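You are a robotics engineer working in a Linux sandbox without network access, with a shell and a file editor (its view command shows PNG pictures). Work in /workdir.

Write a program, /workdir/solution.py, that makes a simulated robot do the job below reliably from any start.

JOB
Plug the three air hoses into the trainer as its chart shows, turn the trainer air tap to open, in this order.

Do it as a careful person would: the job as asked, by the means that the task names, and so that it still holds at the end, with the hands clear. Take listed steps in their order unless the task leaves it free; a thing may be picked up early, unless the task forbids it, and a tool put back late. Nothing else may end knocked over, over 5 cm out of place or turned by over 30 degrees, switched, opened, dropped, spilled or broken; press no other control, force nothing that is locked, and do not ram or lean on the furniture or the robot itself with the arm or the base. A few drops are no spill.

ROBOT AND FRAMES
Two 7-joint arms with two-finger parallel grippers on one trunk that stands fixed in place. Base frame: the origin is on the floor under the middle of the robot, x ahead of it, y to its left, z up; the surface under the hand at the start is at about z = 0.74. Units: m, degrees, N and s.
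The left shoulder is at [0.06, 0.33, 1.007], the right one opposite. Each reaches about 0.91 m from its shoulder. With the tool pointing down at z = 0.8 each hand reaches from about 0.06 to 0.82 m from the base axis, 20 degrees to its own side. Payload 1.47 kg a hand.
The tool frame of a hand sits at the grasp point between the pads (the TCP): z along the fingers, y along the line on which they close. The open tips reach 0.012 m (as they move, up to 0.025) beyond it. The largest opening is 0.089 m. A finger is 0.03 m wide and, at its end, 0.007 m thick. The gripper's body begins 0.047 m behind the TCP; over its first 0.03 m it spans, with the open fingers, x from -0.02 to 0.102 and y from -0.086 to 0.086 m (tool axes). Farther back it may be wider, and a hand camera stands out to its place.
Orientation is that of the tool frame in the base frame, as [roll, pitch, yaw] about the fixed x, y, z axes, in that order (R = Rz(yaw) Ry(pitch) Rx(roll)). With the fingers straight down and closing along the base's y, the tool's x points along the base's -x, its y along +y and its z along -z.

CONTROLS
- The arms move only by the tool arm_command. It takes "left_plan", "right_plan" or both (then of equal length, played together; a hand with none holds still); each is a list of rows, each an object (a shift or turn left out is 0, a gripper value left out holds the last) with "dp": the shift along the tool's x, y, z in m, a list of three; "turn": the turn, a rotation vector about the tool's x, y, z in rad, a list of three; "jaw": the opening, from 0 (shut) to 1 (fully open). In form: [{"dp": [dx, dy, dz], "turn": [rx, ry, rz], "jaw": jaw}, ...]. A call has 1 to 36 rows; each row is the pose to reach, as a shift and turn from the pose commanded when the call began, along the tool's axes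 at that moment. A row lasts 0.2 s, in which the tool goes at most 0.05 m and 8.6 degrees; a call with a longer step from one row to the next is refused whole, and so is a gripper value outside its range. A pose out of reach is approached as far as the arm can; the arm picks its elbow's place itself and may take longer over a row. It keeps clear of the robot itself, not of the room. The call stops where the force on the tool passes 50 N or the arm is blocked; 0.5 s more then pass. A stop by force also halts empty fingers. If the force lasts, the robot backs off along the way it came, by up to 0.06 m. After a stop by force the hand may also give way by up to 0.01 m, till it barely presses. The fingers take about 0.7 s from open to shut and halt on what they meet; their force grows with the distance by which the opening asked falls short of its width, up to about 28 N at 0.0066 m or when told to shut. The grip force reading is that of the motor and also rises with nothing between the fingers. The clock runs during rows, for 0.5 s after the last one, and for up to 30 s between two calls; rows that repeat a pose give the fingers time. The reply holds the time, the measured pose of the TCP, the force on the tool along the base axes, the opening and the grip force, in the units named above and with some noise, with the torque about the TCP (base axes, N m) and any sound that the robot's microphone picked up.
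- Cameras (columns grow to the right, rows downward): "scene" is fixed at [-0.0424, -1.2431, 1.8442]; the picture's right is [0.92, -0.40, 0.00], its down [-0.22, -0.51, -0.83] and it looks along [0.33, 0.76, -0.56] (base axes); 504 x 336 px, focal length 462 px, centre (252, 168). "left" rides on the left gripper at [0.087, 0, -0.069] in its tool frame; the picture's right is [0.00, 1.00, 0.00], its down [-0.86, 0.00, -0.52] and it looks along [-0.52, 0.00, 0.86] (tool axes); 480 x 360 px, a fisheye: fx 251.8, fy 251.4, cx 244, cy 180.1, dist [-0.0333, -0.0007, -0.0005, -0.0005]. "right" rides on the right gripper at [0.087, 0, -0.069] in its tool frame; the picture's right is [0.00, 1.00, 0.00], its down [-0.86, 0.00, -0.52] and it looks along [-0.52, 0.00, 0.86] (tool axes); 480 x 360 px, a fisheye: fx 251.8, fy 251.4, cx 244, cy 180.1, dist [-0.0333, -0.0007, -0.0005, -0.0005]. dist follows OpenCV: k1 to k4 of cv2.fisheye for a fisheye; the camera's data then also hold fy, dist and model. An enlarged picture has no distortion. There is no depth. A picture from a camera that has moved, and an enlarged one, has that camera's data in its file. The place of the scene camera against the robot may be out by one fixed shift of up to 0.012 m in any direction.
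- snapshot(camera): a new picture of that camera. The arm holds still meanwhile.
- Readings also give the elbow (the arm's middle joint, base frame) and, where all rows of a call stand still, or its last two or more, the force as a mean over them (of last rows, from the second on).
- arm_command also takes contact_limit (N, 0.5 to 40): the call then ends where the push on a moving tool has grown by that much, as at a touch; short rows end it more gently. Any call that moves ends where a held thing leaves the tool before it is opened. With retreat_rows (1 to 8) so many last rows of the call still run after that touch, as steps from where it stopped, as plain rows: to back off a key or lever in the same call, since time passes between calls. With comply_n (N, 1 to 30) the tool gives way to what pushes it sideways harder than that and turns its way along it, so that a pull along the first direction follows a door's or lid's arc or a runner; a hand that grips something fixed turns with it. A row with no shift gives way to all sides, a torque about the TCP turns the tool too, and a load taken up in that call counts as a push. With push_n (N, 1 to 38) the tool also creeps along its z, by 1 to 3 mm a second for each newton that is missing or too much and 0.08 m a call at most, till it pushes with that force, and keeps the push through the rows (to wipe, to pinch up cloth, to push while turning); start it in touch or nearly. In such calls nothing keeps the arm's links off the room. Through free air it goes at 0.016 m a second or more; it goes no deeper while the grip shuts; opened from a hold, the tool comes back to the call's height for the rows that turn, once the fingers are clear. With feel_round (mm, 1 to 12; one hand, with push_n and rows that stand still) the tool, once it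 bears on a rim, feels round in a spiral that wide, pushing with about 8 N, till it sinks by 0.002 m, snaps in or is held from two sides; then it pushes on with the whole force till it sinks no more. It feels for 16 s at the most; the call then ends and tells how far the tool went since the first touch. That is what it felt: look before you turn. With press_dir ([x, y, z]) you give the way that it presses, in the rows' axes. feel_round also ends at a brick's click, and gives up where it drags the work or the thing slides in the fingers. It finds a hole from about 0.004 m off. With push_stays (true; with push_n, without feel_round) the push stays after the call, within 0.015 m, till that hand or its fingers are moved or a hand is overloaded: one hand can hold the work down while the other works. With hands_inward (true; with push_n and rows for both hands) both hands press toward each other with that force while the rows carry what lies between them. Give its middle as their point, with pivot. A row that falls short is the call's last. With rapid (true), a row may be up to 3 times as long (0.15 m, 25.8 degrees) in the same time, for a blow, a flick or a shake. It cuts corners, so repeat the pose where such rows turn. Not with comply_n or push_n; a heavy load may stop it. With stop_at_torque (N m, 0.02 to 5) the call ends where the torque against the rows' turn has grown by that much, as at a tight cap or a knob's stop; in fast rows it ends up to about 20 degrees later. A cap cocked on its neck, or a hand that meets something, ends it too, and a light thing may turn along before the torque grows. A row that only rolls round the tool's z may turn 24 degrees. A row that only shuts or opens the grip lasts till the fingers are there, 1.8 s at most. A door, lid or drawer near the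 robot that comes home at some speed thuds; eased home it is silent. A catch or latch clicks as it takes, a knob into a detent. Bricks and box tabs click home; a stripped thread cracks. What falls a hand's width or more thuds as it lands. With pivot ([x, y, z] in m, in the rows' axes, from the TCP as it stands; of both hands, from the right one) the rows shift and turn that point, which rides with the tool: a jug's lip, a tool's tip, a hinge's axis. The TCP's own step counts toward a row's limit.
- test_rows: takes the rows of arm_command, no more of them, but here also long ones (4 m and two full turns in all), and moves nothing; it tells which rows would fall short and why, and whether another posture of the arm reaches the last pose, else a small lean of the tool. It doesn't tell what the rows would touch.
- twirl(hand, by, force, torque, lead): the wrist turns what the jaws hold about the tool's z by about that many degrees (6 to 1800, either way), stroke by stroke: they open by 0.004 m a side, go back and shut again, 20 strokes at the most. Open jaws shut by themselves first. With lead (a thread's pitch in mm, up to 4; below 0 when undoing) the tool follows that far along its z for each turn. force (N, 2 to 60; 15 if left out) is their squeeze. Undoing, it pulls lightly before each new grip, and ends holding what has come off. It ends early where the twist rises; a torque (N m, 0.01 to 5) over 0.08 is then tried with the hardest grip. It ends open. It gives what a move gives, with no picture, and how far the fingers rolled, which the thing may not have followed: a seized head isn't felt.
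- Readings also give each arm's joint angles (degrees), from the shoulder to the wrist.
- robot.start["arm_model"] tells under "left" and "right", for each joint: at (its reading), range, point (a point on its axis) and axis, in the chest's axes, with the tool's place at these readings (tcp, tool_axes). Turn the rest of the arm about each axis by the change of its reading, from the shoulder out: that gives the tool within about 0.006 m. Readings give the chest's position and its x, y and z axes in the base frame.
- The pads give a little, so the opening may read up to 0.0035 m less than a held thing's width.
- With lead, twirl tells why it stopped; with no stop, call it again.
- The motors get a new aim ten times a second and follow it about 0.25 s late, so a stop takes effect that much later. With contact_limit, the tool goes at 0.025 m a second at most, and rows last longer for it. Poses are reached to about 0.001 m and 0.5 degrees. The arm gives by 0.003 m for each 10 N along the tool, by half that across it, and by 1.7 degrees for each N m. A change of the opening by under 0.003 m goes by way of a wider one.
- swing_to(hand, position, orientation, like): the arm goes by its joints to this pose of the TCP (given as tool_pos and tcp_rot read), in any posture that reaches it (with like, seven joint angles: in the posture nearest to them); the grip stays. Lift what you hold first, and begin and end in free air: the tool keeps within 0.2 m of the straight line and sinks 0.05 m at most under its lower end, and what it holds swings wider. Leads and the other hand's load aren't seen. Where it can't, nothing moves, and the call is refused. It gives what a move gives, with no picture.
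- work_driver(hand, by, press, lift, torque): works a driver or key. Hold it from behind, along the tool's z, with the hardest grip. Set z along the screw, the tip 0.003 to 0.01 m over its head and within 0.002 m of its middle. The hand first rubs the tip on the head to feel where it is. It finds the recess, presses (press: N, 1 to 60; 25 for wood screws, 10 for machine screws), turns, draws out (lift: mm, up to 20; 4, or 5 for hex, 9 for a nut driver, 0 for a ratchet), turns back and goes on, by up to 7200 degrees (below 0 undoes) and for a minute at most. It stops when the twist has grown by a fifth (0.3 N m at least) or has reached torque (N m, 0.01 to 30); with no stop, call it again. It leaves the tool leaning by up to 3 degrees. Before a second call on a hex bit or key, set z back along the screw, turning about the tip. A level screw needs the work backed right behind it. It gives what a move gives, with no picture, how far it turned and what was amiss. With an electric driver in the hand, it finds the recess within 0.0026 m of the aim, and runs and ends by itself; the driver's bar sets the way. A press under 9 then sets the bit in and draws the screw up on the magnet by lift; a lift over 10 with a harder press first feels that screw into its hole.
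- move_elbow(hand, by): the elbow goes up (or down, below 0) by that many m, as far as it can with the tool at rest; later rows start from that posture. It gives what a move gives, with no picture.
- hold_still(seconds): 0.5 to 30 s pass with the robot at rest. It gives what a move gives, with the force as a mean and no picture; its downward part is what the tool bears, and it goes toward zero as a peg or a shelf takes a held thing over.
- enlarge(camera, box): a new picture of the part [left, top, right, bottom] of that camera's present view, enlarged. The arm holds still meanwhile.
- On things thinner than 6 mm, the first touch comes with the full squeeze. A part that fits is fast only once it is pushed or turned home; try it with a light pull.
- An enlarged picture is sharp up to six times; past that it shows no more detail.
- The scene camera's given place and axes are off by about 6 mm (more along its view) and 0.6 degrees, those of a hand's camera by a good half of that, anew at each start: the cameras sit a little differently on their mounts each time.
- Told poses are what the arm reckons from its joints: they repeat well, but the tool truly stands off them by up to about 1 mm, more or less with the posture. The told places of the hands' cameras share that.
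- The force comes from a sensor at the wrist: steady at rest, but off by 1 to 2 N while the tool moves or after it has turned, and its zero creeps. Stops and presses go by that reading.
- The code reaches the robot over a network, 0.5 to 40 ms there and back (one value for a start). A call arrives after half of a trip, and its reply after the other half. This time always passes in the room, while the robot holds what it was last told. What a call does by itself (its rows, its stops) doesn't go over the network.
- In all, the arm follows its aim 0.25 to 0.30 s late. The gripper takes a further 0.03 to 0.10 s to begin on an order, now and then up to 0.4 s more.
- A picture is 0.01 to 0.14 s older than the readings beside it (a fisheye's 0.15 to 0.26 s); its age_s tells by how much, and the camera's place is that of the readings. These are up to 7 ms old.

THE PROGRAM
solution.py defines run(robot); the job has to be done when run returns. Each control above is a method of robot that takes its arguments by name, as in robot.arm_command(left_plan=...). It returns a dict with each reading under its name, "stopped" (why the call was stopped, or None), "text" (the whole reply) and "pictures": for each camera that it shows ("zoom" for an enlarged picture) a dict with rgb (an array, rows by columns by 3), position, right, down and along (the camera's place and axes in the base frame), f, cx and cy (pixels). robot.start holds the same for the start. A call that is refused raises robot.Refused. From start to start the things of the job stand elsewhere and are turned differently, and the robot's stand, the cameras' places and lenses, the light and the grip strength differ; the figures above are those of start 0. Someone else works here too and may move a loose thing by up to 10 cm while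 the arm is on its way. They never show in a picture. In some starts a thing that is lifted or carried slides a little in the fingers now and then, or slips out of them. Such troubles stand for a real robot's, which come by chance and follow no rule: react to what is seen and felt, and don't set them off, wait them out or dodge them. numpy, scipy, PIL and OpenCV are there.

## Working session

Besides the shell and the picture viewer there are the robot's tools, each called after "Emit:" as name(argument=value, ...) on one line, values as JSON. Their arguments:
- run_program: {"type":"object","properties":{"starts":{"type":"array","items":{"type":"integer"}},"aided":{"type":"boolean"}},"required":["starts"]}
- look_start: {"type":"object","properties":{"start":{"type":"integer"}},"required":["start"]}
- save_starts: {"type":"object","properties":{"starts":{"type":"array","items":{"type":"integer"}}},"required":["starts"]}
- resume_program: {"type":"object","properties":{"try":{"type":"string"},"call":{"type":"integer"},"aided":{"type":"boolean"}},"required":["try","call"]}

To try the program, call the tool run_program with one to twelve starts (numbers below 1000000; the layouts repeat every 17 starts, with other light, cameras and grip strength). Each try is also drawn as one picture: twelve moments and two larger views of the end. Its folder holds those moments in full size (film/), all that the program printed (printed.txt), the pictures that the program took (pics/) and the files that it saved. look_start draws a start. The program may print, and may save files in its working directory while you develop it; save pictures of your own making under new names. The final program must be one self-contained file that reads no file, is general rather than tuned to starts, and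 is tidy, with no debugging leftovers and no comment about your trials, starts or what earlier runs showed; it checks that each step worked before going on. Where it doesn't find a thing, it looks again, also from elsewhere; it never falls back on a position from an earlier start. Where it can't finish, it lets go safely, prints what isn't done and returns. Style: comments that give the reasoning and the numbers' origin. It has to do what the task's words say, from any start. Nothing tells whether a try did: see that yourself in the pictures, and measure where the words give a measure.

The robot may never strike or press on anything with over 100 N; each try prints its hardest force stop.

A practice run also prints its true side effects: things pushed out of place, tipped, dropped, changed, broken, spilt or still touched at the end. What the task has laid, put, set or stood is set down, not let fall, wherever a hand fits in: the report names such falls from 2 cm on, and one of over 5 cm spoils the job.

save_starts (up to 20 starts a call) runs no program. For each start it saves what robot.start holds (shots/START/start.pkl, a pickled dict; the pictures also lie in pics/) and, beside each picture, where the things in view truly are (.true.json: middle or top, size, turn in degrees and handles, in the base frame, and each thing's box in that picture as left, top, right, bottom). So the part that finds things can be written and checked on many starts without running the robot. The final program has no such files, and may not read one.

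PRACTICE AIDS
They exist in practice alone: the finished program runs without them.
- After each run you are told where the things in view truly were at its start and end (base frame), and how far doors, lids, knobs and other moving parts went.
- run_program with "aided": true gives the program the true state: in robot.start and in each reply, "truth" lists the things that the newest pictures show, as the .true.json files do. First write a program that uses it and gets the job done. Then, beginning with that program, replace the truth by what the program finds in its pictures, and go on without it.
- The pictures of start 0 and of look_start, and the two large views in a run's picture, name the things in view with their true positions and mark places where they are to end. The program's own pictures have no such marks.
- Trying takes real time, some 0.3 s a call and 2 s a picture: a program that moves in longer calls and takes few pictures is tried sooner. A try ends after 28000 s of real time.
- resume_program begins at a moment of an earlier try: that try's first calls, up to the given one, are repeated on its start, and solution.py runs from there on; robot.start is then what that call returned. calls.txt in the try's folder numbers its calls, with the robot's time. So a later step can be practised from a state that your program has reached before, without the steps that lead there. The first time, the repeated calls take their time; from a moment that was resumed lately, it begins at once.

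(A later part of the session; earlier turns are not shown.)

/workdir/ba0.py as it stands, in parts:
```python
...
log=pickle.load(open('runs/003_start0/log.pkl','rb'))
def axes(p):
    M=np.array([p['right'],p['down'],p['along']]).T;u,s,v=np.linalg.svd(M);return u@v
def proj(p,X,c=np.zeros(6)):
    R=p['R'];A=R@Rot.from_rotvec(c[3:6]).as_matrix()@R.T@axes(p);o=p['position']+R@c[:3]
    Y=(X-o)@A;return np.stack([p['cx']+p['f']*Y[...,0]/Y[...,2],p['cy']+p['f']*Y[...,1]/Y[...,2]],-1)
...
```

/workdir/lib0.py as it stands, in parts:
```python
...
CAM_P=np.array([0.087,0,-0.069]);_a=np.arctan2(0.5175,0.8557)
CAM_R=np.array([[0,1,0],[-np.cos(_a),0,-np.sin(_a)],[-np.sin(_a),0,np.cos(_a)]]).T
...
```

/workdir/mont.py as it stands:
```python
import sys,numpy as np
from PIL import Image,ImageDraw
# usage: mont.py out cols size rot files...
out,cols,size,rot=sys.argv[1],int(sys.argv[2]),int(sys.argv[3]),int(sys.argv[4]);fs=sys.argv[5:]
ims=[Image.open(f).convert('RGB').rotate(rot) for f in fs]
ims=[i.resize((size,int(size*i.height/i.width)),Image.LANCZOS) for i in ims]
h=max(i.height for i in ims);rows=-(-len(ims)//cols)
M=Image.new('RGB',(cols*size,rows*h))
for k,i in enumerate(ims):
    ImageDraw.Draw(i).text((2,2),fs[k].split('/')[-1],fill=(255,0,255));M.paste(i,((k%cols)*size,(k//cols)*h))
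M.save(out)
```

Emit:
run_program(starts=[1], aided=true)

```text
start 1: the program ran to its end; ended at 251 s after 165 calls; force stops 0; side effects: none; picture: runs/006_start1/film.png
truly, at the start (base frame, m): blue air hose middle [0.366, 0.055, 0.743]; blue hose plug middle [0.389, 0.293, 0.747], turned -6.0 degrees; blue hose plug middle [0.34, -0.183, 0.747], turned -6.0 degrees; red air hose middle [0.448, 0.024, 0.743]; red hose plug middle [0.438, 0.263, 0.747], turned 2.0 degrees; red hose plug middle [0.456, -0.215, 0.747], turned 2.0 degrees; yellow air hose middle [0.33, -0.152, 0.743]; yellow hose plug middle [0.342, 0.087, 0.747], turned -3.0 degrees; yellow hose plug middle [0.315, -0.39, 0.747], turned -3.0 degrees; trainer air tap middle [0.526, 0.175, 0.828], turned to -0.0 degrees (shut 0.0, open 90.0)
truly, at the end (base frame, m): blue air hose middle [0.353, 0.044, 0.759]; blue hose plug middle [0.474, 0.138, 0.782], turned -89.0 degrees; blue hose plug middle [0.474, -0.03, 0.782], turned 90.0 degrees; red air hose middle [0.381, -0.118, 0.753]; red hose plug middle [0.474, 0.025, 0.782], turned -91.0 degrees; red hose plug middle [0.466, -0.317, 0.747], turned 35.0 degrees; yellow air hose middle [0.352, -0.184, 0.758]; yellow hose plug middle [0.469, -0.085, 0.781], turned -91.0 degrees; yellow hose plug middle [0.474, -0.285, 0.782], turned 90.0 degrees; trainer air tap middle [0.526, 0.175, 0.828], turned to -0.0 degrees (shut 0.0, open 90.0); order parts tray middle [0.218, 0.71, 0.904], turned -90.0 degrees
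truly, parts that move: trainer air tap turns from 0 (shut) to 90 (open) degrees: -0 at the start, -0 to -0 on the way, -0 at the end
6 goal [ 0.4605 -0.0854  0.8016] at [ 0.4601 -0.0853  0.8047] [179.9, 0.0, 179.6] F [-0.3  0.1 -0.2] T [-0.02, -0.05, 0.0] w 0.0268 0.0 None [8.0, 41.9, 45.9, 99.7, -36.3, 54.3, -111.7]
left t 233.8 goal [ 0.4555 -0.0854  0.8816] at [ 0.4546 -0.0844  0.8841] [180.0, 0.1, 179.7] F [-0.4 -0.2 -0.2] T [0.02, -0.06, 0.0] w 0.0268 0.1 None [4.9, 34.4, 51.2, 97.9, -29.9, 62.4, -114.9]
left t 236.8 goal [0.35 0.35 1.05] at [0.3466 0.3503 1.0506] [-179.5, 0.6, -160.0] F [ 0.2 -0.2 -0.1] T [0.03, 0.01, -0.01] w 0.0268 0.1 None [-10.1, -38.7, 4.2, 136.8, 3.0, 81.2, -167.3]
right t 238.9 goal [ 0.426  -0.285   0.8045] at [ 0.4263 -0.2845  0.8041] [-179.9, -0.2, 179.9] F [-0.1 -0.8 -0.4] T [0.11, -0.02, 0.0] w 0.0149 28.1 None [0.5, -1.1, 6.7, 149.1, 0.0, 32.2, -172.8]
right t 240.6 goal [ 0.448  -0.285   0.8045] at [ 0.448  -0.2853  0.8051] [-179.8, -0.2, 179.9] F [ 0.1 -0.4 -0.4] T [0.05, 0.02, 0.0] w 0.0149 27.9 None [0.2, 2.4, 6.4, 144.8, -0.7, 33.1, -172.7]
right t 243.8 goal [ 0.448  -0.285   0.8045] at [ 0.4663 -0.285   0.805 ] [-179.7, -1.0, 179.9] F [-18.3  -0.5  10.6] T [-0.02, 0.03, 0.01] w 0.0149 28.0 None [0.0, 5.9, 6.2, 140.1, -1.3, 35.2, -172.6]
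HEARD ['heard: snap'] ['stopped', 'text', 'time', 'chest position', 'chest axes', 'heard', 'truth', 'pictures']
right t 246.9 goal [ 0.4543 -0.285   0.805 ] at [ 0.4659 -0.2852  0.8045] [-179.8, 0.0, 180.0] F [0.1 0.3 0.1] T [0.0, -0.02, 0.01] w 0.0149 28.3 stopped in row 12 (right hand): the force on the tool changed by as much as was asked; the commanded pose now lies on the row's line, as far along as the tool got [0.0, 5.2, 6.3, 141.3, -1.4, 33.5, -172.5]
HEARD ["stopped in row 12 (right hand): the force on the tool changed by as much as was asked; the commanded pose now lies on the row's line, as far along as the tool got"] ['stopped', 'text', 'time', 'chest position', 'chest axes', 'stopped in row 12 (right hand)', 'truth', 'pictures']
right t 248.2 goal [ 0.4659 -0.2852  0.8045] at [ 0.4659 -0.2852  0.8045] [-179.8, 0.0, 180.0] F [ 0.  -0.2 -0.3] T [0.03, 0.0, 0.0] w 0.0268 0.0 None [0.1, 5.2, 6.3, 141.3, -1.4, 33.6, -172.5]
right t 249.5 goal [ 0.4609 -0.2852  0.8845] at [ 0.4606 -0.2853  0.8837] [-179.8, 0.0, 179.9] F [ 0.4 -0.8 -1.1] T [0.12, 0.05, -0.01] w 0.0268 0.0 None [0.1, -6.1, 6.3, 138.4, 0.6, 47.7, -174.0]
right t 251.2 goal [ 0.35 -0.35  1.05] at [ 0.3493 -0.351   1.0495] [179.9, 0.2, 160.2] F [ 0.1 -0.4  0.1] T [0.06, 0.02, 0.0] w 0.0268 0.0 None [-6.2, -37.6, 1.5, 136.3, 1.0, 81.1, -165.4]
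```

```bash
cd /workdir; sed -E 's/ \[[^]]*\]$//; s/  +/ /g; s/ None//; s/ T \[[^]]*\]//; s/\((left|right) hand\).*//' runs/006_start1/printed.txt > v/p.txt; sed -n 2,22p v/p.txt | cut -c1-170; grep PROBE runs/006_start1/printed.txt; grep -B1 HEARD v/p.txt | grep -v '^--' | cut -c1-260; ls runs/006_start1/pics/*.png | wc -l;  python3 mont.py v/a.png 6 250 180 $(ls runs/006_start1/pics/*zoom.png | head -36); python3 mont.py v/b.png 3 504 0 $(ls runs/006_start1/pics/*scene.png | tail -6)
```

```text
right t 4.3 goal [ 0.456 -0.213 0.8 ] at [ 0.4565 -0.2135 0.8004] [179.8, -0.2, 180.0] F [0. 0.2 0.1] w 0.0036 0.1
right t 7.4 goal [ 0.456 -0.213 0.775] at [ 0.4567 -0.2132 0.7794] [179.8, -0.1, 180.0] F [ 0.2 -0.4 0.2] w 0.0036 0.0 stopped in row 13 
right t 10.0 goal [ 0.4067 -0.2132 0.7794] at [ 0.4058 -0.2127 0.7751] [179.9, 0.1, 180.0] F [ 0.5 -0.5 0. ] w 0.0032 0.2
HEARD []
right t 11.0 goal [ 0.4058 -0.2127 0.8251] at [ 0.4063 -0.2129 0.8259] [179.9, 0.2, 180.0] F [-0.1 -0.3 0.4] w 0.036 0.1
TRUE red hose plug [0.432 0.263 0.747] 92.0 90
TRUE red hose plug [ 0.445 -0.215 0.747] -90.0 90
right t 13.0 goal [ 0.35 -0.35 1.05] at [ 0.3503 -0.3499 1.0506] [-180.0, 0.2, 160.2] F [ 0.3 -0.2 -0.2] w 0.036 0.0
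TRUE red hose plug [0.432 0.263 0.747] 92.0 90
TRUE red hose plug [ 0.445 -0.215 0.747] -90.0 90
TRUE red hose plug [0.432 0.263 0.747] 92.0 90
TRUE red hose plug [ 0.445 -0.215 0.747] -90.0 90
left t 15.4 goal [0.4323 0.255 0.82 ] at [0.4321 0.2546 0.8199] [179.9, 0.2, -87.9] F [ 0.6 -1.7 -0.2] w 0.0248 0.1
left t 18.2 goal [0.4323 0.255 0.7698] at [0.4329 0.2554 0.7694] [-180.0, 0.1, -87.9] F [0.1 0.1 0. ] w 0.0248 0.0
left t 19.8 goal [0.4323 0.255 0.7698] at [0.4329 0.2554 0.7696] [-180.0, 0.1, -87.9] F [-0.1 0. 0.2] w 0.0149 27.3
right t 22.3 goal [ 0.445 -0.207 0.82 ] at [ 0.4444 -0.2069 0.8193] [-179.7, -0.2, 89.9] F [ 0. -0.4 0.2] w 0.0252 0.1
right t 24.7 goal [ 0.445 -0.207 0.7698] at [ 0.4448 -0.2075 0.786 ] [-179.9, -0.3, 89.9] F [-1.5 -0.5 0.8] w 0.0248 0.0 stopped in row 9 
right t 26.1 goal [ 0.4448 -0.2075 0.786 ] at [ 0.4448 -0.2075 0.786 ] [-179.9, -0.3, 89.9] F [ 0.2 -0.2 0.1] w 0.0 22.7
both [0.4324 0.2554 0.8042] [ 0.4446 -0.2073 0.805 ] [ 0.1 -0.2 -0.1] [ 0.4 -0.2 -0.1] 0.0149 0.0
both [0.4264 0.0255 0.8035] [ 0.396 -0.2734 0.8055] [-0.5 1.6 0.6] [ 0.4 -0.3 0.1] 0.0149 0.0
left t 33.3 goal [0.426 0.025 0.8045] at [0.4266 0.025 0.8036] [179.7, 0.1, -179.9] F [-0.6 1.5 0.5] w 0.0149 27.7
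PROBE (0, 0) [-37.5   0.6   0.4] [-28.4  -0.4  -0.1] [-1.  -0.8 -0.3]
PROBE (1, 0) [-38.7   2.    0. ] [-32.8   1.9   0.1] [-1.  -0.2 -0.2]
PROBE (2, 0) [-38.5   2.5   0. ] [-32.9   1.8  -0.5] [-1.1  0.  -0.6]
PROBE (3, 0) [-38.4   2.9   0.7] [-33.    2.9   0.3] [-0.2  0.2 -0.3]
PROBE (-1, 0) [-38.3  -0.7   0.3] [-29.   -0.8  -0.3] [-3.7  0.  -0.8]
PROBE (-2, 0) [-35.9  -1.5   0.9] [-30.7  -0.8   0.2] [ 0.4  1.7 -2. ]
PROBE (-3, 0) [-38.   -4.1   1. ] [-33.3  -4.3   0.4] [-0.6  0.   0. ]
PROBE (0, 1) [-37.   -0.2   1.4] [-30.9  -0.7   0.2] [ 0.2 -0.2 -1.9]
PROBE (0, 2) [-38.    0.7   3.2] [-33.3   0.9   2.5] [-0.4  0.  -0.5]
PROBE (0, -1) [-37.4  -0.1  -0.2] [-29.   -0.5  -0.2] [-1.3  0.1  0.1]
PROBE (0, -2) [-38.2   0.2  -2.3] [-32.8   0.3  -2.8] [-0.8  0.3 -0.3]
PROBE (0, 0) [-37.8  -0.4   0. ] [-26.2  -0.2  -0.5] [-0.3  0.1  0. ]
PROBE (1, 0) [-38.4   0.7   0.7] [-27.7   0.5   0.5] [ 0.2 -0.2  0.4]
PROBE (2, 0) [-38.2   2.7   0.5] [-27.1   2.1   0. ] [-0.4  0.1 -0.2]
PROBE (3, 0) [-37.9   3.7   0.2] [-26.4   3.6   0.1] [-0.1  0.1 -0.4]
PROBE (-1, 0) [-38.   -1.4  -0.1] [-26.9  -1.   -0.3] [-0.2  0.2 -0.1]
PROBE (-2, 0) [-38.3  -2.3   0.6] [-27.7  -1.9   0.2] [-0.4 -0.3  0.1]
PROBE (-3, 0) [-37.7  -2.8   0.7] [-26.7  -3.3   0.2] [-0.4  0.1  0.1]
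PROBE (0, 1) [-37.8   0.5   1.3] [-27.    0.6   0.9] [0.2 0.2 0.2]
PROBE (0, 2) [-38.3  -0.5   2.4] [-27.2  -0.5   2.2] [0.1 0.2 0.1]
PROBE (0, -1) [-37.8   0.3  -1. ] [-27.    0.   -1.3] [-0.3  0.1 -0.1]
PROBE (0, -2) [-37.9   0.1  -2.1] [-26.4   0.2  -2.1] [0.3 0.4 0. ]
right t 10.0 goal [ 0.4067 -0.2132 0.7794] at [ 0.4058 -0.2127 0.7751] [179.9, 0.1, 180.0] F [ 0.5 -0.5 0. ] w 0.0032 0.2
HEARD []
left t 77.7 goal [0.448 0.025 0.8045] at [0.4672 0.0245 0.8047] [179.4, -0.8, 179.6] F [-17. 3.7 6. ] w 0.0149 27.7
HEARD ['heard: snap']
left t 81.0 goal [0.4552 0.0245 0.8047] at [0.4669 0.0247 0.8043] [-179.9, 0.1, 179.7] F [-0.3 0.2 -0.7] w 0.0149 27.7 stopped in row 13 
HEARD ["stopped in row 13 
right t 138.6 goal [ 0.448 -0.185 0.8045] at [ 0.4709 -0.1848 0.8047] [-179.6, -0.2, -179.7] F [-19. -2. 8.4] w 0.0 22.5
HEARD []
right t 141.8 goal [ 0.4589 -0.1848 0.8047] at [ 0.4664 -0.1848 0.8046] [-179.7, 0.2, -179.8] F [ 0.2 -0.4 0.5] w 0.0 22.3
HEARD []
left t 175.7 goal [0.448 0.141 0.8045] at [0.4671 0.1369 0.8063] [179.0, -4.4, -179.7] F [-2.5 1.3 -0.3] w 0.0149 28.5 stopped in row 13 
HEARD ['the left tool went since the first touch: [0.0151, -0.0037, 0.0027]', 'heard: snap', 'stopped in row 13 
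left t 177.3 goal [0.4551 0.1369 0.8063] at [0.4671 0.137 0.8063] [179.0, -4.3, -179.8] F [-0.1 0.4 0. ] w 0.0149 28.0 stopped in row 5 
HEARD ["stopped in row 5 
right t 194.2 goal [ 0.448 -0.027 0.8045] at [ 0.467 -0.0304 0.8052] [-179.9, -3.3, -179.7] F [-0.9 -0.3 0.5] w 0.0149 27.4 stopped in row 13 
HEARD ['the right tool went since the first touch: [0.015, -0.0035, 0.0011]', 'heard: snap', 'stopped in row 13 
right t 195.9 goal [ 0.455 -0.0304 0.8052] at [ 0.4669 -0.0304 0.8051] [-179.9, -3.1, -179.7] F [ 0.1 -0.1 -0.1] w 0.0149 28.3 stopped in row 5 
HEARD ["stopped in row 5 
left t 228.2 goal [ 0.448 -0.085 0.8045] at [ 0.4606 -0.0856 0.8019] [179.5, -1.2, 179.5] F [-16.9 6.5 2.5] w 0.0149 28.2
HEARD []
left t 231.2 goal [ 0.4486 -0.0856 0.8019] at [ 0.4605 -0.0854 0.8016] [179.9, -0.5, 179.6] F [-0.6 -1. -3.2] w 0.0149 28.2 stopped in row 12 
HEARD ["stopped in row 12 
right t 243.8 goal [ 0.448 -0.285 0.8045] at [ 0.4663 -0.285 0.805 ] [-179.7, -1.0, 179.9] F [-18.3 -0.5 10.6] w 0.0149 28.0
HEARD ['heard: snap']
right t 246.9 goal [ 0.4543 -0.285 0.805 ] at [ 0.4659 -0.2852 0.8045] [-179.8, 0.0, 180.0] F [0.1 0.3 0.1] w 0.0149 28.3 stopped in row 12 
HEARD ["stopped in row 12 
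52
```

View /workdir/v/a.png

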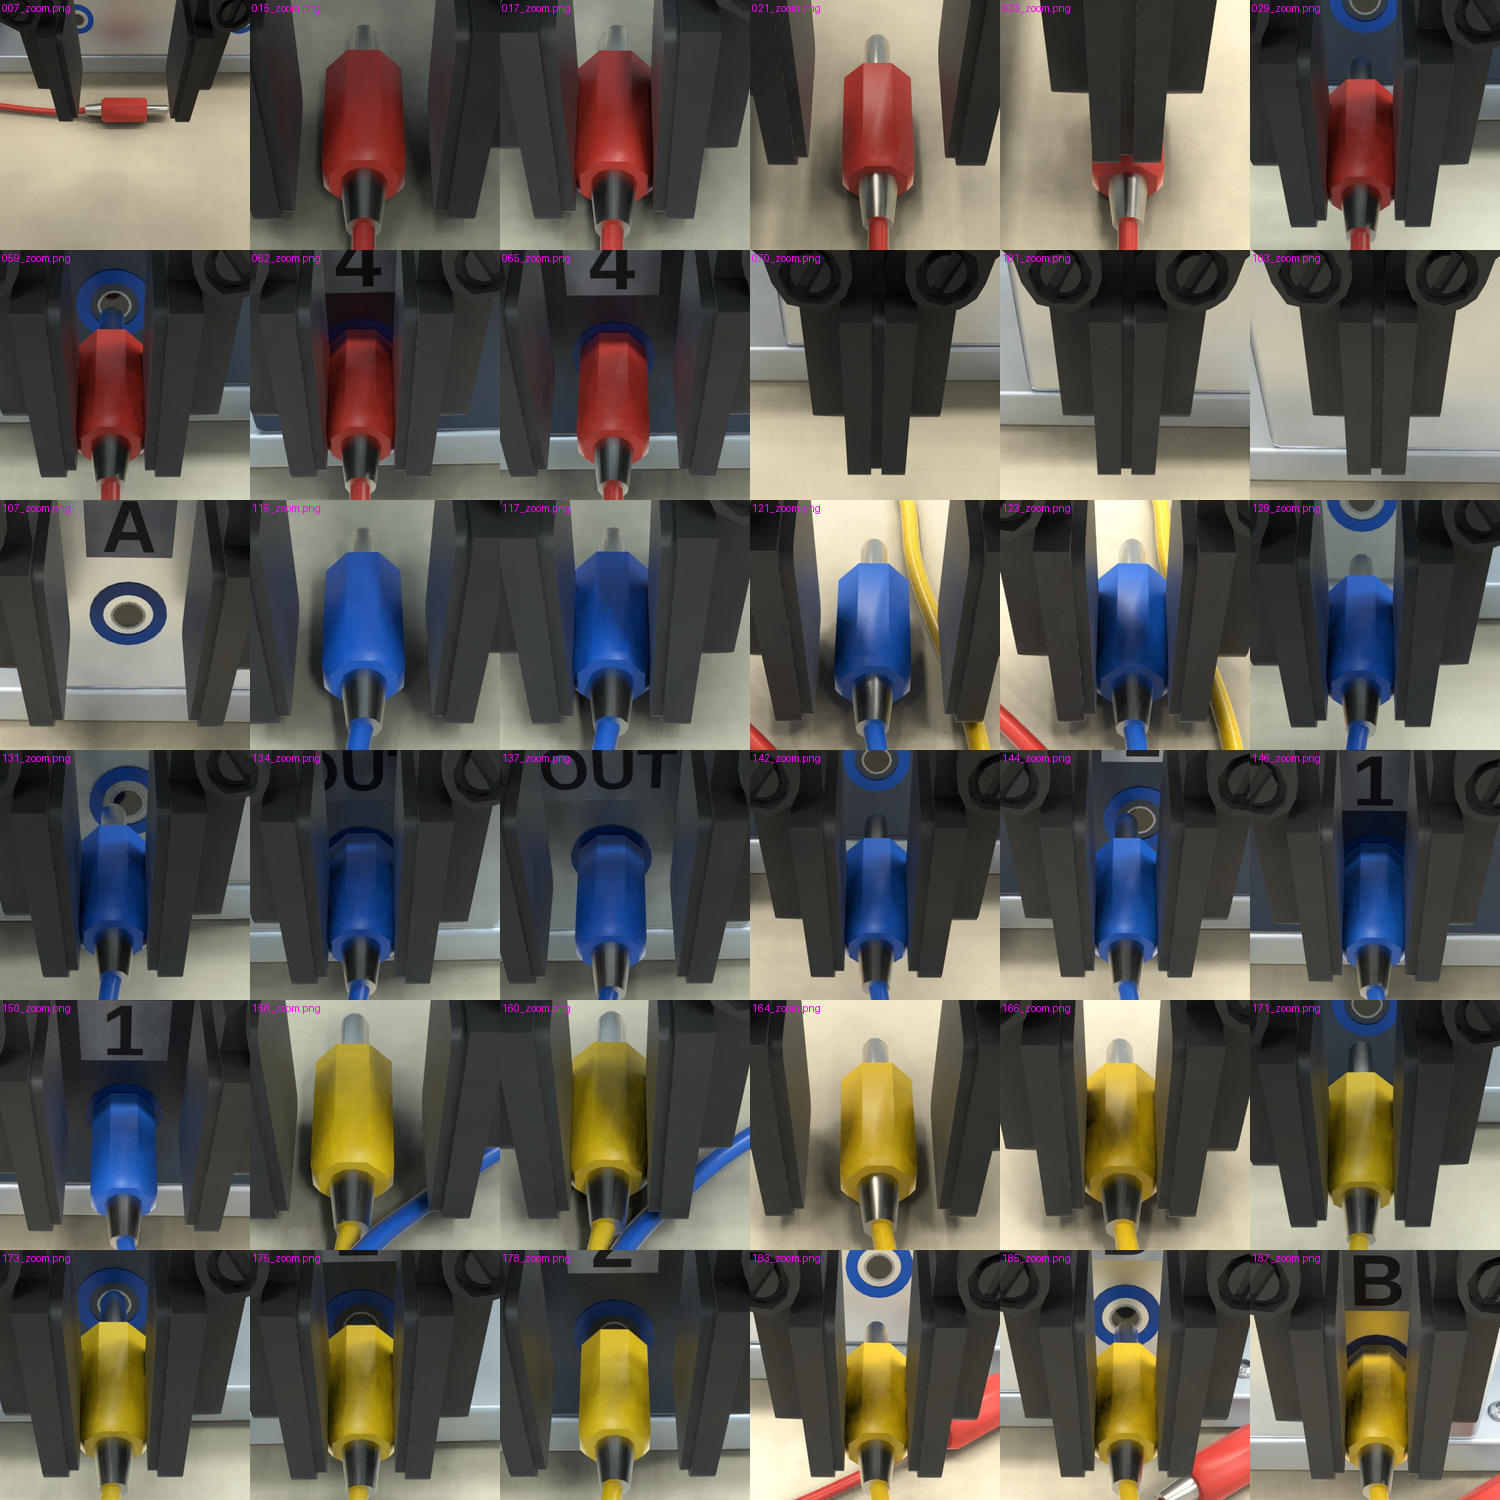

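View /workdir/v/b.png

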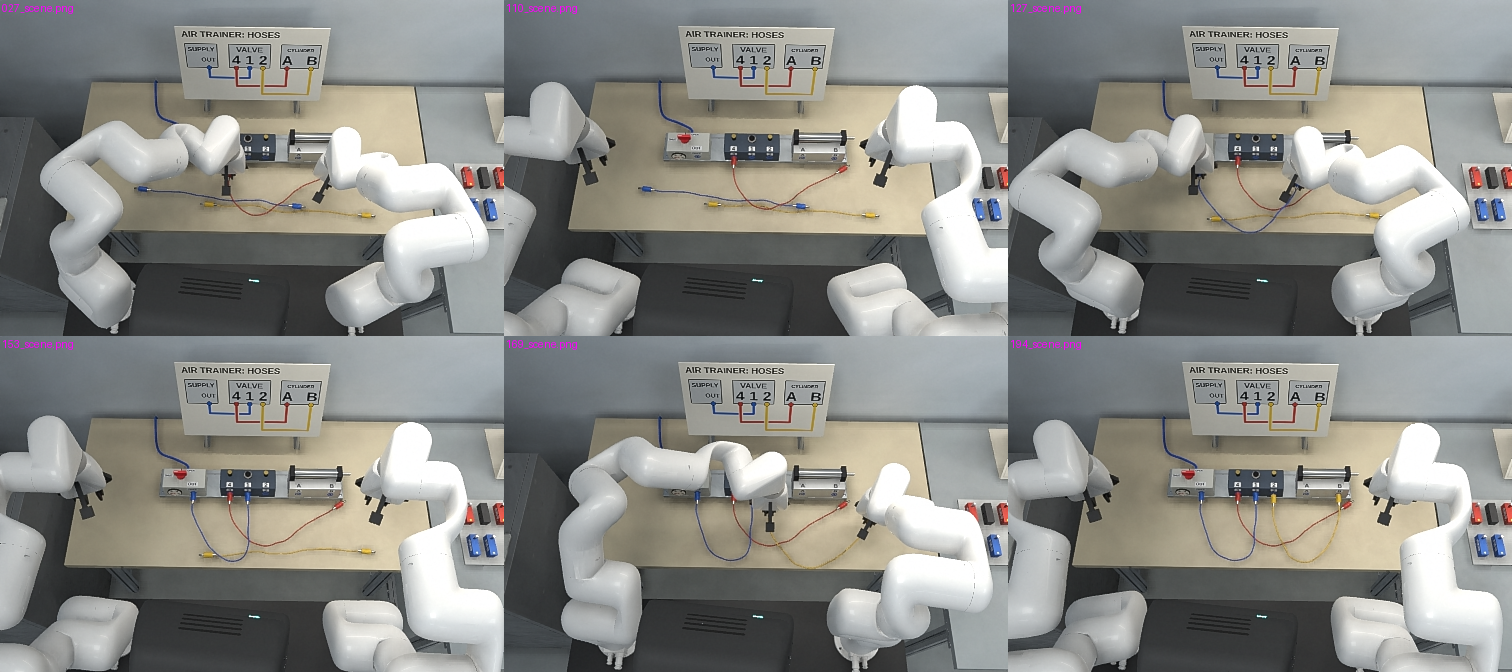

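```bash
cd /workdir; grep -E "^right t 1[12]" runs/004_start0/printed.txt | sed -E 's/ \[[^]]*\]$//; s/  +/ /g; s/ None//; s/ T \[[^]]*\]//' | cut -c1-150 | head -7; cat > ov.py <<'EOF'
from ba0 import *
import itertools
from PIL import Image
c=np.load('v/c0.npy')
def draw(p,segs,c,S=1):
    im=cv2.resize(p['rgb'],None,fx=S,fy=S).copy()
    for a,b in segs:
        u=(proj(p,np.array([a,b]),c)+0.5)*S-0.5
        cv2.line(im,tuple((u[0]*16).astype(int)),tuple((u[1]*16).astype(int)),(0,255,0),1,cv2.LINE_AA,4)
    return im[::-1,::-1]
def box(lo,hi,o):
    V=list(itertools.product(*zip(lo,hi)));return [(np.add(a,o),np.add(b,o)) for a,b in itertools.combinations(V,2) if sum(np.not_equal(a,b))==1]
B=[((0,0.143,0.01),(0.06,0.255,0.076)),((0,-0.08,0.01),(0.06,0.08,0.076)),((0,-0.283,0.01),(0.06,-0.127,0.076)),((0.022,-0.283,0.076),(0.058,-0.127,0.112)),((-0.004,-0.30,0),(0.09,0.272,0.01)),((0.035,0.185,0.088),(0.045,0.225,0.10))]
l5=pickle.load(open('runs/005_start10/log.pkl','rb'))
ims=[draw(log[k],sum([box(*b,[0.5365,0.0713,0.7403]) for b in B],[]),c) for k in (0,3,4)]
ims+=[draw(l5[0],sum([box(*b,[0.486,0.02,0.74]) for b in B],[]),0*c)]
def plug(o,yaw):
    R=Rot.from_euler('z',yaw,degrees=True).as_matrix();S=[]
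    for prof in ([(0,8),(-26,8),(-28,6.5)],[(-28,4),(-38,3)],[(0,3),(12.5,3),(14,2)]):
        a=np.radians(22.5+45*np.arange(9));rings=[np.c_[0*a+x,r*np.cos(a),r*np.sin(a)]/1000@R.T+o for x,r in prof]
        for r in rings:S+=list(zip(r[:-1],r[1:]))
        for r,q in zip(rings[:-1],rings[1:]):S+=list(zip(r,q))
    return S
pl=[p for p in log if p['tag']=='plug']
ims+=[draw(pl[k],plug([0.4852,0.3585,0.7474],89),c) for k in (1,2)]
Image.fromarray(np.vstack([np.hstack(ims[:3]),np.hstack(ims[3:])])).save('v/a.png')
for i in range(17):
    s=pickle.load(open(f'shots/{i}/start.pkl','rb'))
    o=[]
    for h in ['left','right']:
        p=s['pictures'][h];R=Rot.from_euler('xyz',s[h+'_tcp_rot'],degrees=True).as_matrix()
        o+=[R.T@(p['position']-s[h+'_tool_pos']),(R.T@p['along']).round(2),p['f'],p['cx'],p['cy']]
    if i<9:print(*o,p['rgb'].shape)
EOF
python3 ov.py
```

```text
right t 114.4 goal [ 0.4 -0.05 1.05] at [ 0.4042 -0.0513 1.0515] [-180.0, -0.6, 179.6] F [-0.3 -0.2 0. ] w 0.0307 0.0
right t 116.9 goal [ 0.4053 -0.0992 0.82 ] at [ 0.4062 -0.1002 0.8213] [-179.3, -0.1, 104.0] F [0.6 1.2 0.2] w 0.0307 0.1
right t 119.1 goal [ 0.4053 -0.0992 0.7674] at [ 0.4059 -0.1 0.7682] [-179.2, -0.1, 103.9] F [0.7 1.3 0.8] w 0.0307 0.0
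right t 120.7 goal [ 0.4053 -0.0992 0.7674] at [ 0.4059 -0.0999 0.7684] [-179.2, -0.1, 103.9] F [0.4 1.6 1. ] w 0.0149 27.7
right t 121.6 goal [ 0.4053 -0.0992 0.802 ] at [ 0.406 -0.1006 0.8027] [-179.2, -0.1, 103.9] F [ 0.3 1.4 -0.1] w 0.0149 27.6
right t 124.3 goal [0.476 0.0713 0.802 ] at [0.4766 0.0706 0.8017] [-180.0, -0.7, 179.8] F [-0.6 -0.4 -0.3] w 0.0149 27.9
right t 125.8 goal [0.499 0.0713 0.802 ] at [0.5 0.0707 0.8013] [-179.9, -0.7, 179.8] F [-0.5 -0.1 0. ] w 0.0149 27.4
[ 0.0863  0.0014 -0.0689] [-0.52 -0.    0.86] 251.8 244.0 180.1 [ 0.0868 -0.0004 -0.0687] [-0.52  0.    0.86] 251.8 244.0 180.1 (360, 480, 3)
[ 0.0856  0.0003 -0.069 ] [-0.52  0.    0.85] 251.8 244.0 180.1 [ 0.0874  0.0001 -0.0684] [-0.52  0.    0.86] 251.8 244.0 180.1 (360, 480, 3)
[ 0.0856 -0.0005 -0.0691] [-0.52 -0.    0.86] 251.8 244.0 180.1 [ 0.0871  0.0006 -0.0685] [-0.52 -0.    0.86] 251.8 244.0 180.1 (360, 480, 3)
[ 0.0875 -0.0008 -0.069 ] [-0.52 -0.    0.86] 251.8 244.0 180.1 [ 0.0858 -0.0001 -0.0681] [-0.52  0.    0.86] 251.8 244.0 180.1 (360, 480, 3)
[ 0.0873  0.0013 -0.0692] [-0.52  0.    0.86] 251.8 244.0 180.1 [ 0.0869 -0.0008 -0.0682] [-0.52 -0.    0.86] 251.8 244.0 180.1 (360, 480, 3)
[ 0.0873 -0.0006 -0.0693] [-0.52  0.    0.86] 251.8 244.0 180.1 [ 0.0863  0.0001 -0.0688] [-0.52  0.    0.86] 251.8 244.0 180.1 (360, 480, 3)
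[ 0.0857  0.0006 -0.0694] [-0.52 -0.    0.86] 251.8 244.0 180.1 [ 0.0876 -0.0002 -0.0684] [-0.52 -0.    0.86] 251.8 244.0 180.1 (360, 480, 3)
[ 0.0852  0.0003 -0.069 ] [-0.52 -0.    0.86] 251.8 244.0 180.1 [ 0.0876  0.0004 -0.0685] [-0.52 -0.    0.86] 251.8 244.0 180.1 (360, 480, 3)
[ 0.0862 -0.0004 -0.0661] [-0.52  0.    0.86] 251.8 244.0 180.1 [ 0.0857  0.0004 -0.0685] [-0.52  0.    0.86] 251.8 244.0 180.1 (360, 480, 3)
```

View /workdir/v/a.png

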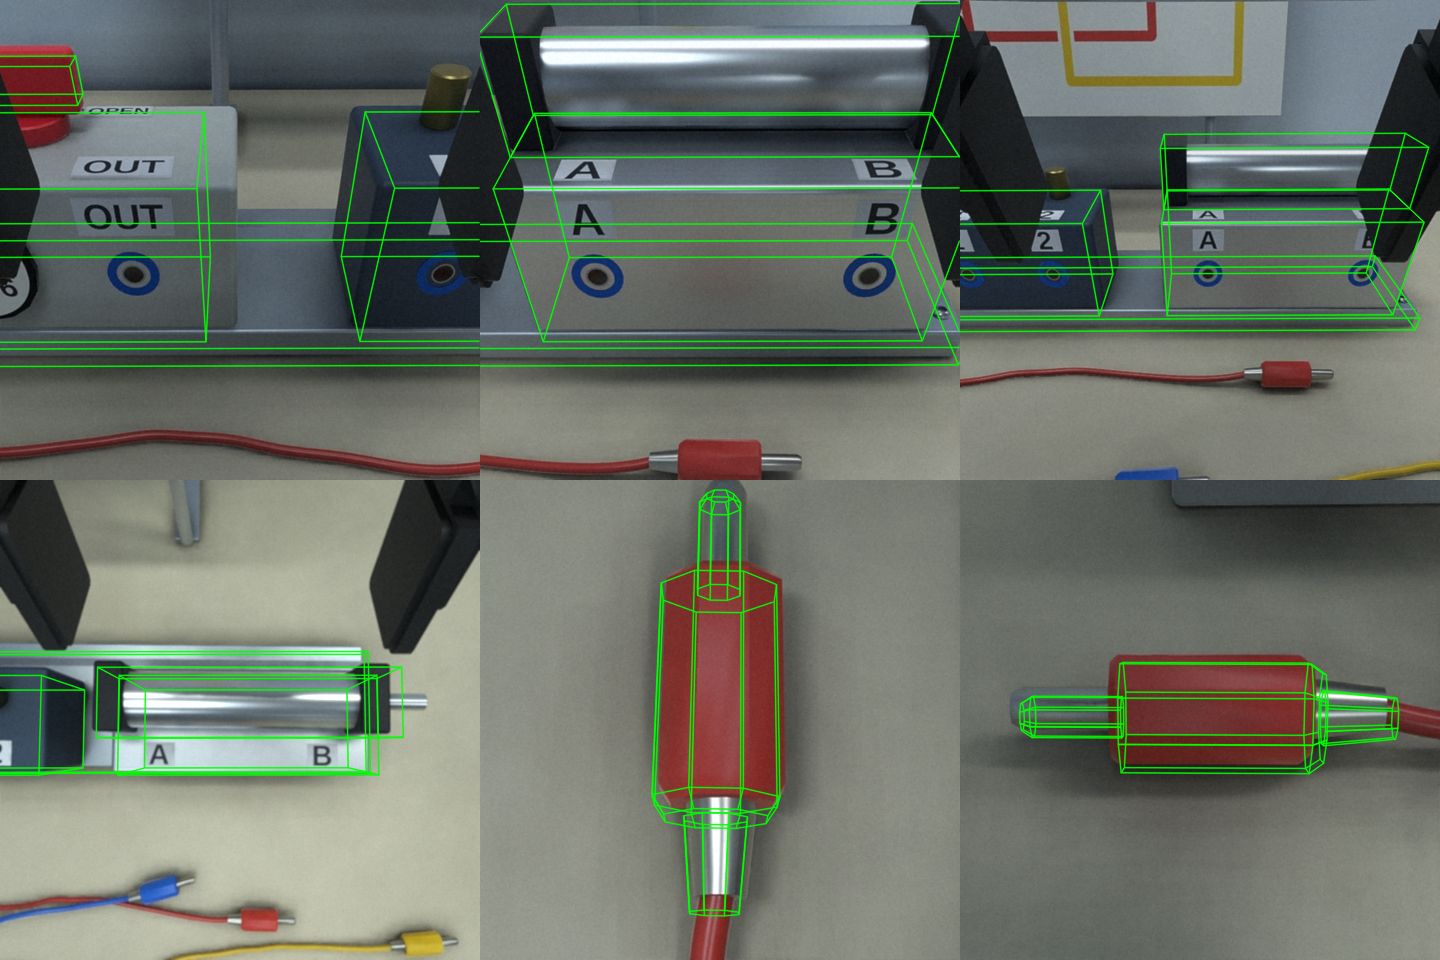

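```bash
cd /workdir; cat > t.py <<'EOF'
from ba0 import *
from lib0 import CAM_R,CAM_P
np.set_printoptions(precision=2)
for run in ['003_start0','006_start1']:
    L=pickle.load(open(f'runs/{run}/log.pkl','rb'))
    for side in ['left','right']:
      for p in [p for p in L if p['side']==side][::2]:
        A=axes(p);R=A@CAM_R.T
        print(run[:3],side,p['tag'],p['p'],round(np.degrees(np.arctan2(-R[1,0],-R[0,0]))),(p['position']-p['p']-R@CAM_P)*1000,np.degrees(Rot.from_matrix(p['R'].T@R).as_rotvec()))
EOF
python3 t.py; python3 - <<'EOF'
import pickle,numpy as np
from PIL import Image
L=[p for p in pickle.load(open('/workdir/runs/003_start0/log.pkl','rb')) if p['tag']=='finger']
print([(p['w'],p['f']) for p in L])
f=lambda a:np.array(Image.fromarray((255*(a[::-1,::-1]/255.)**0.6).astype(np.uint8)).resize((640,640),Image.LANCZOS))
Image.fromarray(np.hstack([f(L[1]['rgb']),f(L[2]['rgb'])])).save('/workdir/v/a.png')
EOF
```

```text
003 left ring [0.47 0.2  0.85] 0 [0.75 0.86 0.23] [-0.07  0.01 -0.03]
003 left ring [ 0.47 -0.03  0.85] 0 [0.82 1.08 0.19] [-0.02  0.04 -0.02]
003 left ring [ 0.4  -0.08  0.88] 0 [0.87 1.24 0.36] [-0.06 -0.06 -0.  ]
003 left ring [0.5  0.1  0.84] 0 [0.99 0.86 0.41] [-0.06  0.03  0.  ]
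003 left ring [0.47 0.05 0.85] 35 [0.72 1.18 0.54] [-0.04 -0.03 -0.07]
003 left ring [0.47 0.1  0.85] 0 [0.52 1.11 0.46] [ 0.01 -0.    0.02]
003 left finger [0.42 0.27 0.85] 45 [0.33 1.3  0.33] [-0.01 -0.02  0.  ]
003 left finger [0.42 0.27 0.85] 45 [0.33 1.3  0.33] [-0.01 -0.02  0.  ]
003 left plug [0.49 0.35 0.81] 90 [ 0.47  1.2  -0.12] [ 0.03 -0.02 -0.04]
003 left plug [0.47 0.35 0.8 ] 0 [0.9  1.25 0.06] [0.   0.03 0.02]
003 left plug [0.48 0.35 0.8 ] 135 [-0.02  1.43  0.08] [ 0.07  0.01 -0.01]
006 left pre [0.43 0.26 0.77] 92 [1.07 0.45 0.45] [ 0.08 -0.07 -0.02]
006 left front [0.43 0.03 0.8 ] 0 [ 1.55  0.47 -0.  ] [-0.1  -0.03  0.04]
006 left in [0.47 0.02 0.8 ] 0 [ 1.8   0.23 -0.02] [-0.16 -0.05  0.05]
006 left pre [0.39 0.28 0.77] 84 [1.22 0.67 0.27] [ 0.02 -0.11 -0.01]
006 left front [0.43 0.14 0.8 ] 0 [ 1.5   0.8  -0.02] [-0.15 -0.02 -0.01]
006 left in [0.47 0.14 0.81] 0 [ 1.6   0.59 -0.1 ] [-0.16 -0.04  0.03]
006 left pre [0.3  0.08 0.77] 91 [1.47 0.51 0.55] [ 0.02 -0.1   0.04]
006 left front [ 0.43 -0.08  0.8 ] 0 [1.44 0.25 0.08] [-0.14 -0.02 -0.01]
006 left in [ 0.46 -0.09  0.8 ] 0 [1.42 0.45 0.09] [-0.1  -0.06 -0.05]
006 right  [ 0.41 -0.21  0.83] 0 [-0.13  0.1  -0.66] [-0.13 -0.02 -0.01]
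006 right held [ 0.44 -0.21  0.79] -90 [-0.73  0.07 -0.59] [-0.07  0.09 -0.04]
006 right front [ 0.45 -0.18  0.8 ] 0 [-0.33  0.09 -0.56] [-0.15 -0.02 -0.05]
006 right rel [ 0.47 -0.18  0.8 ] 0 [-0.24  0.28 -0.48] [-0.13 -0.01 -0.05]
006 right held [ 0.34 -0.17  0.77] -95 [-0.52  0.05 -0.61] [-0.05  0.07  0.02]
006 right front [ 0.45 -0.03  0.81] 0 [-0.16  0.04 -0.39] [-0.05 -0.    0.04]
006 right rel [ 0.47 -0.03  0.81] 0 [-0.61  0.22 -0.75] [-0.14 -0.04 -0.02]
006 right held [ 0.32 -0.38  0.77] -93 [-0.51  0.21 -0.64] [-0.08  0.2  -0.01]
006 right front [ 0.45 -0.29  0.81] 0 [-0.36  0.34 -0.6 ] [-0.14 -0.07  0.02]
006 right rel [ 0.47 -0.29  0.8 ] 0 [-0.36  0.38 -0.35] [-0.07 -0.03  0.04]
[(0.0888, 320.0), (0.0619, 320.0), (0.036, 743.6), (0.0149, 743.6), (0.0, 743.6)]
```

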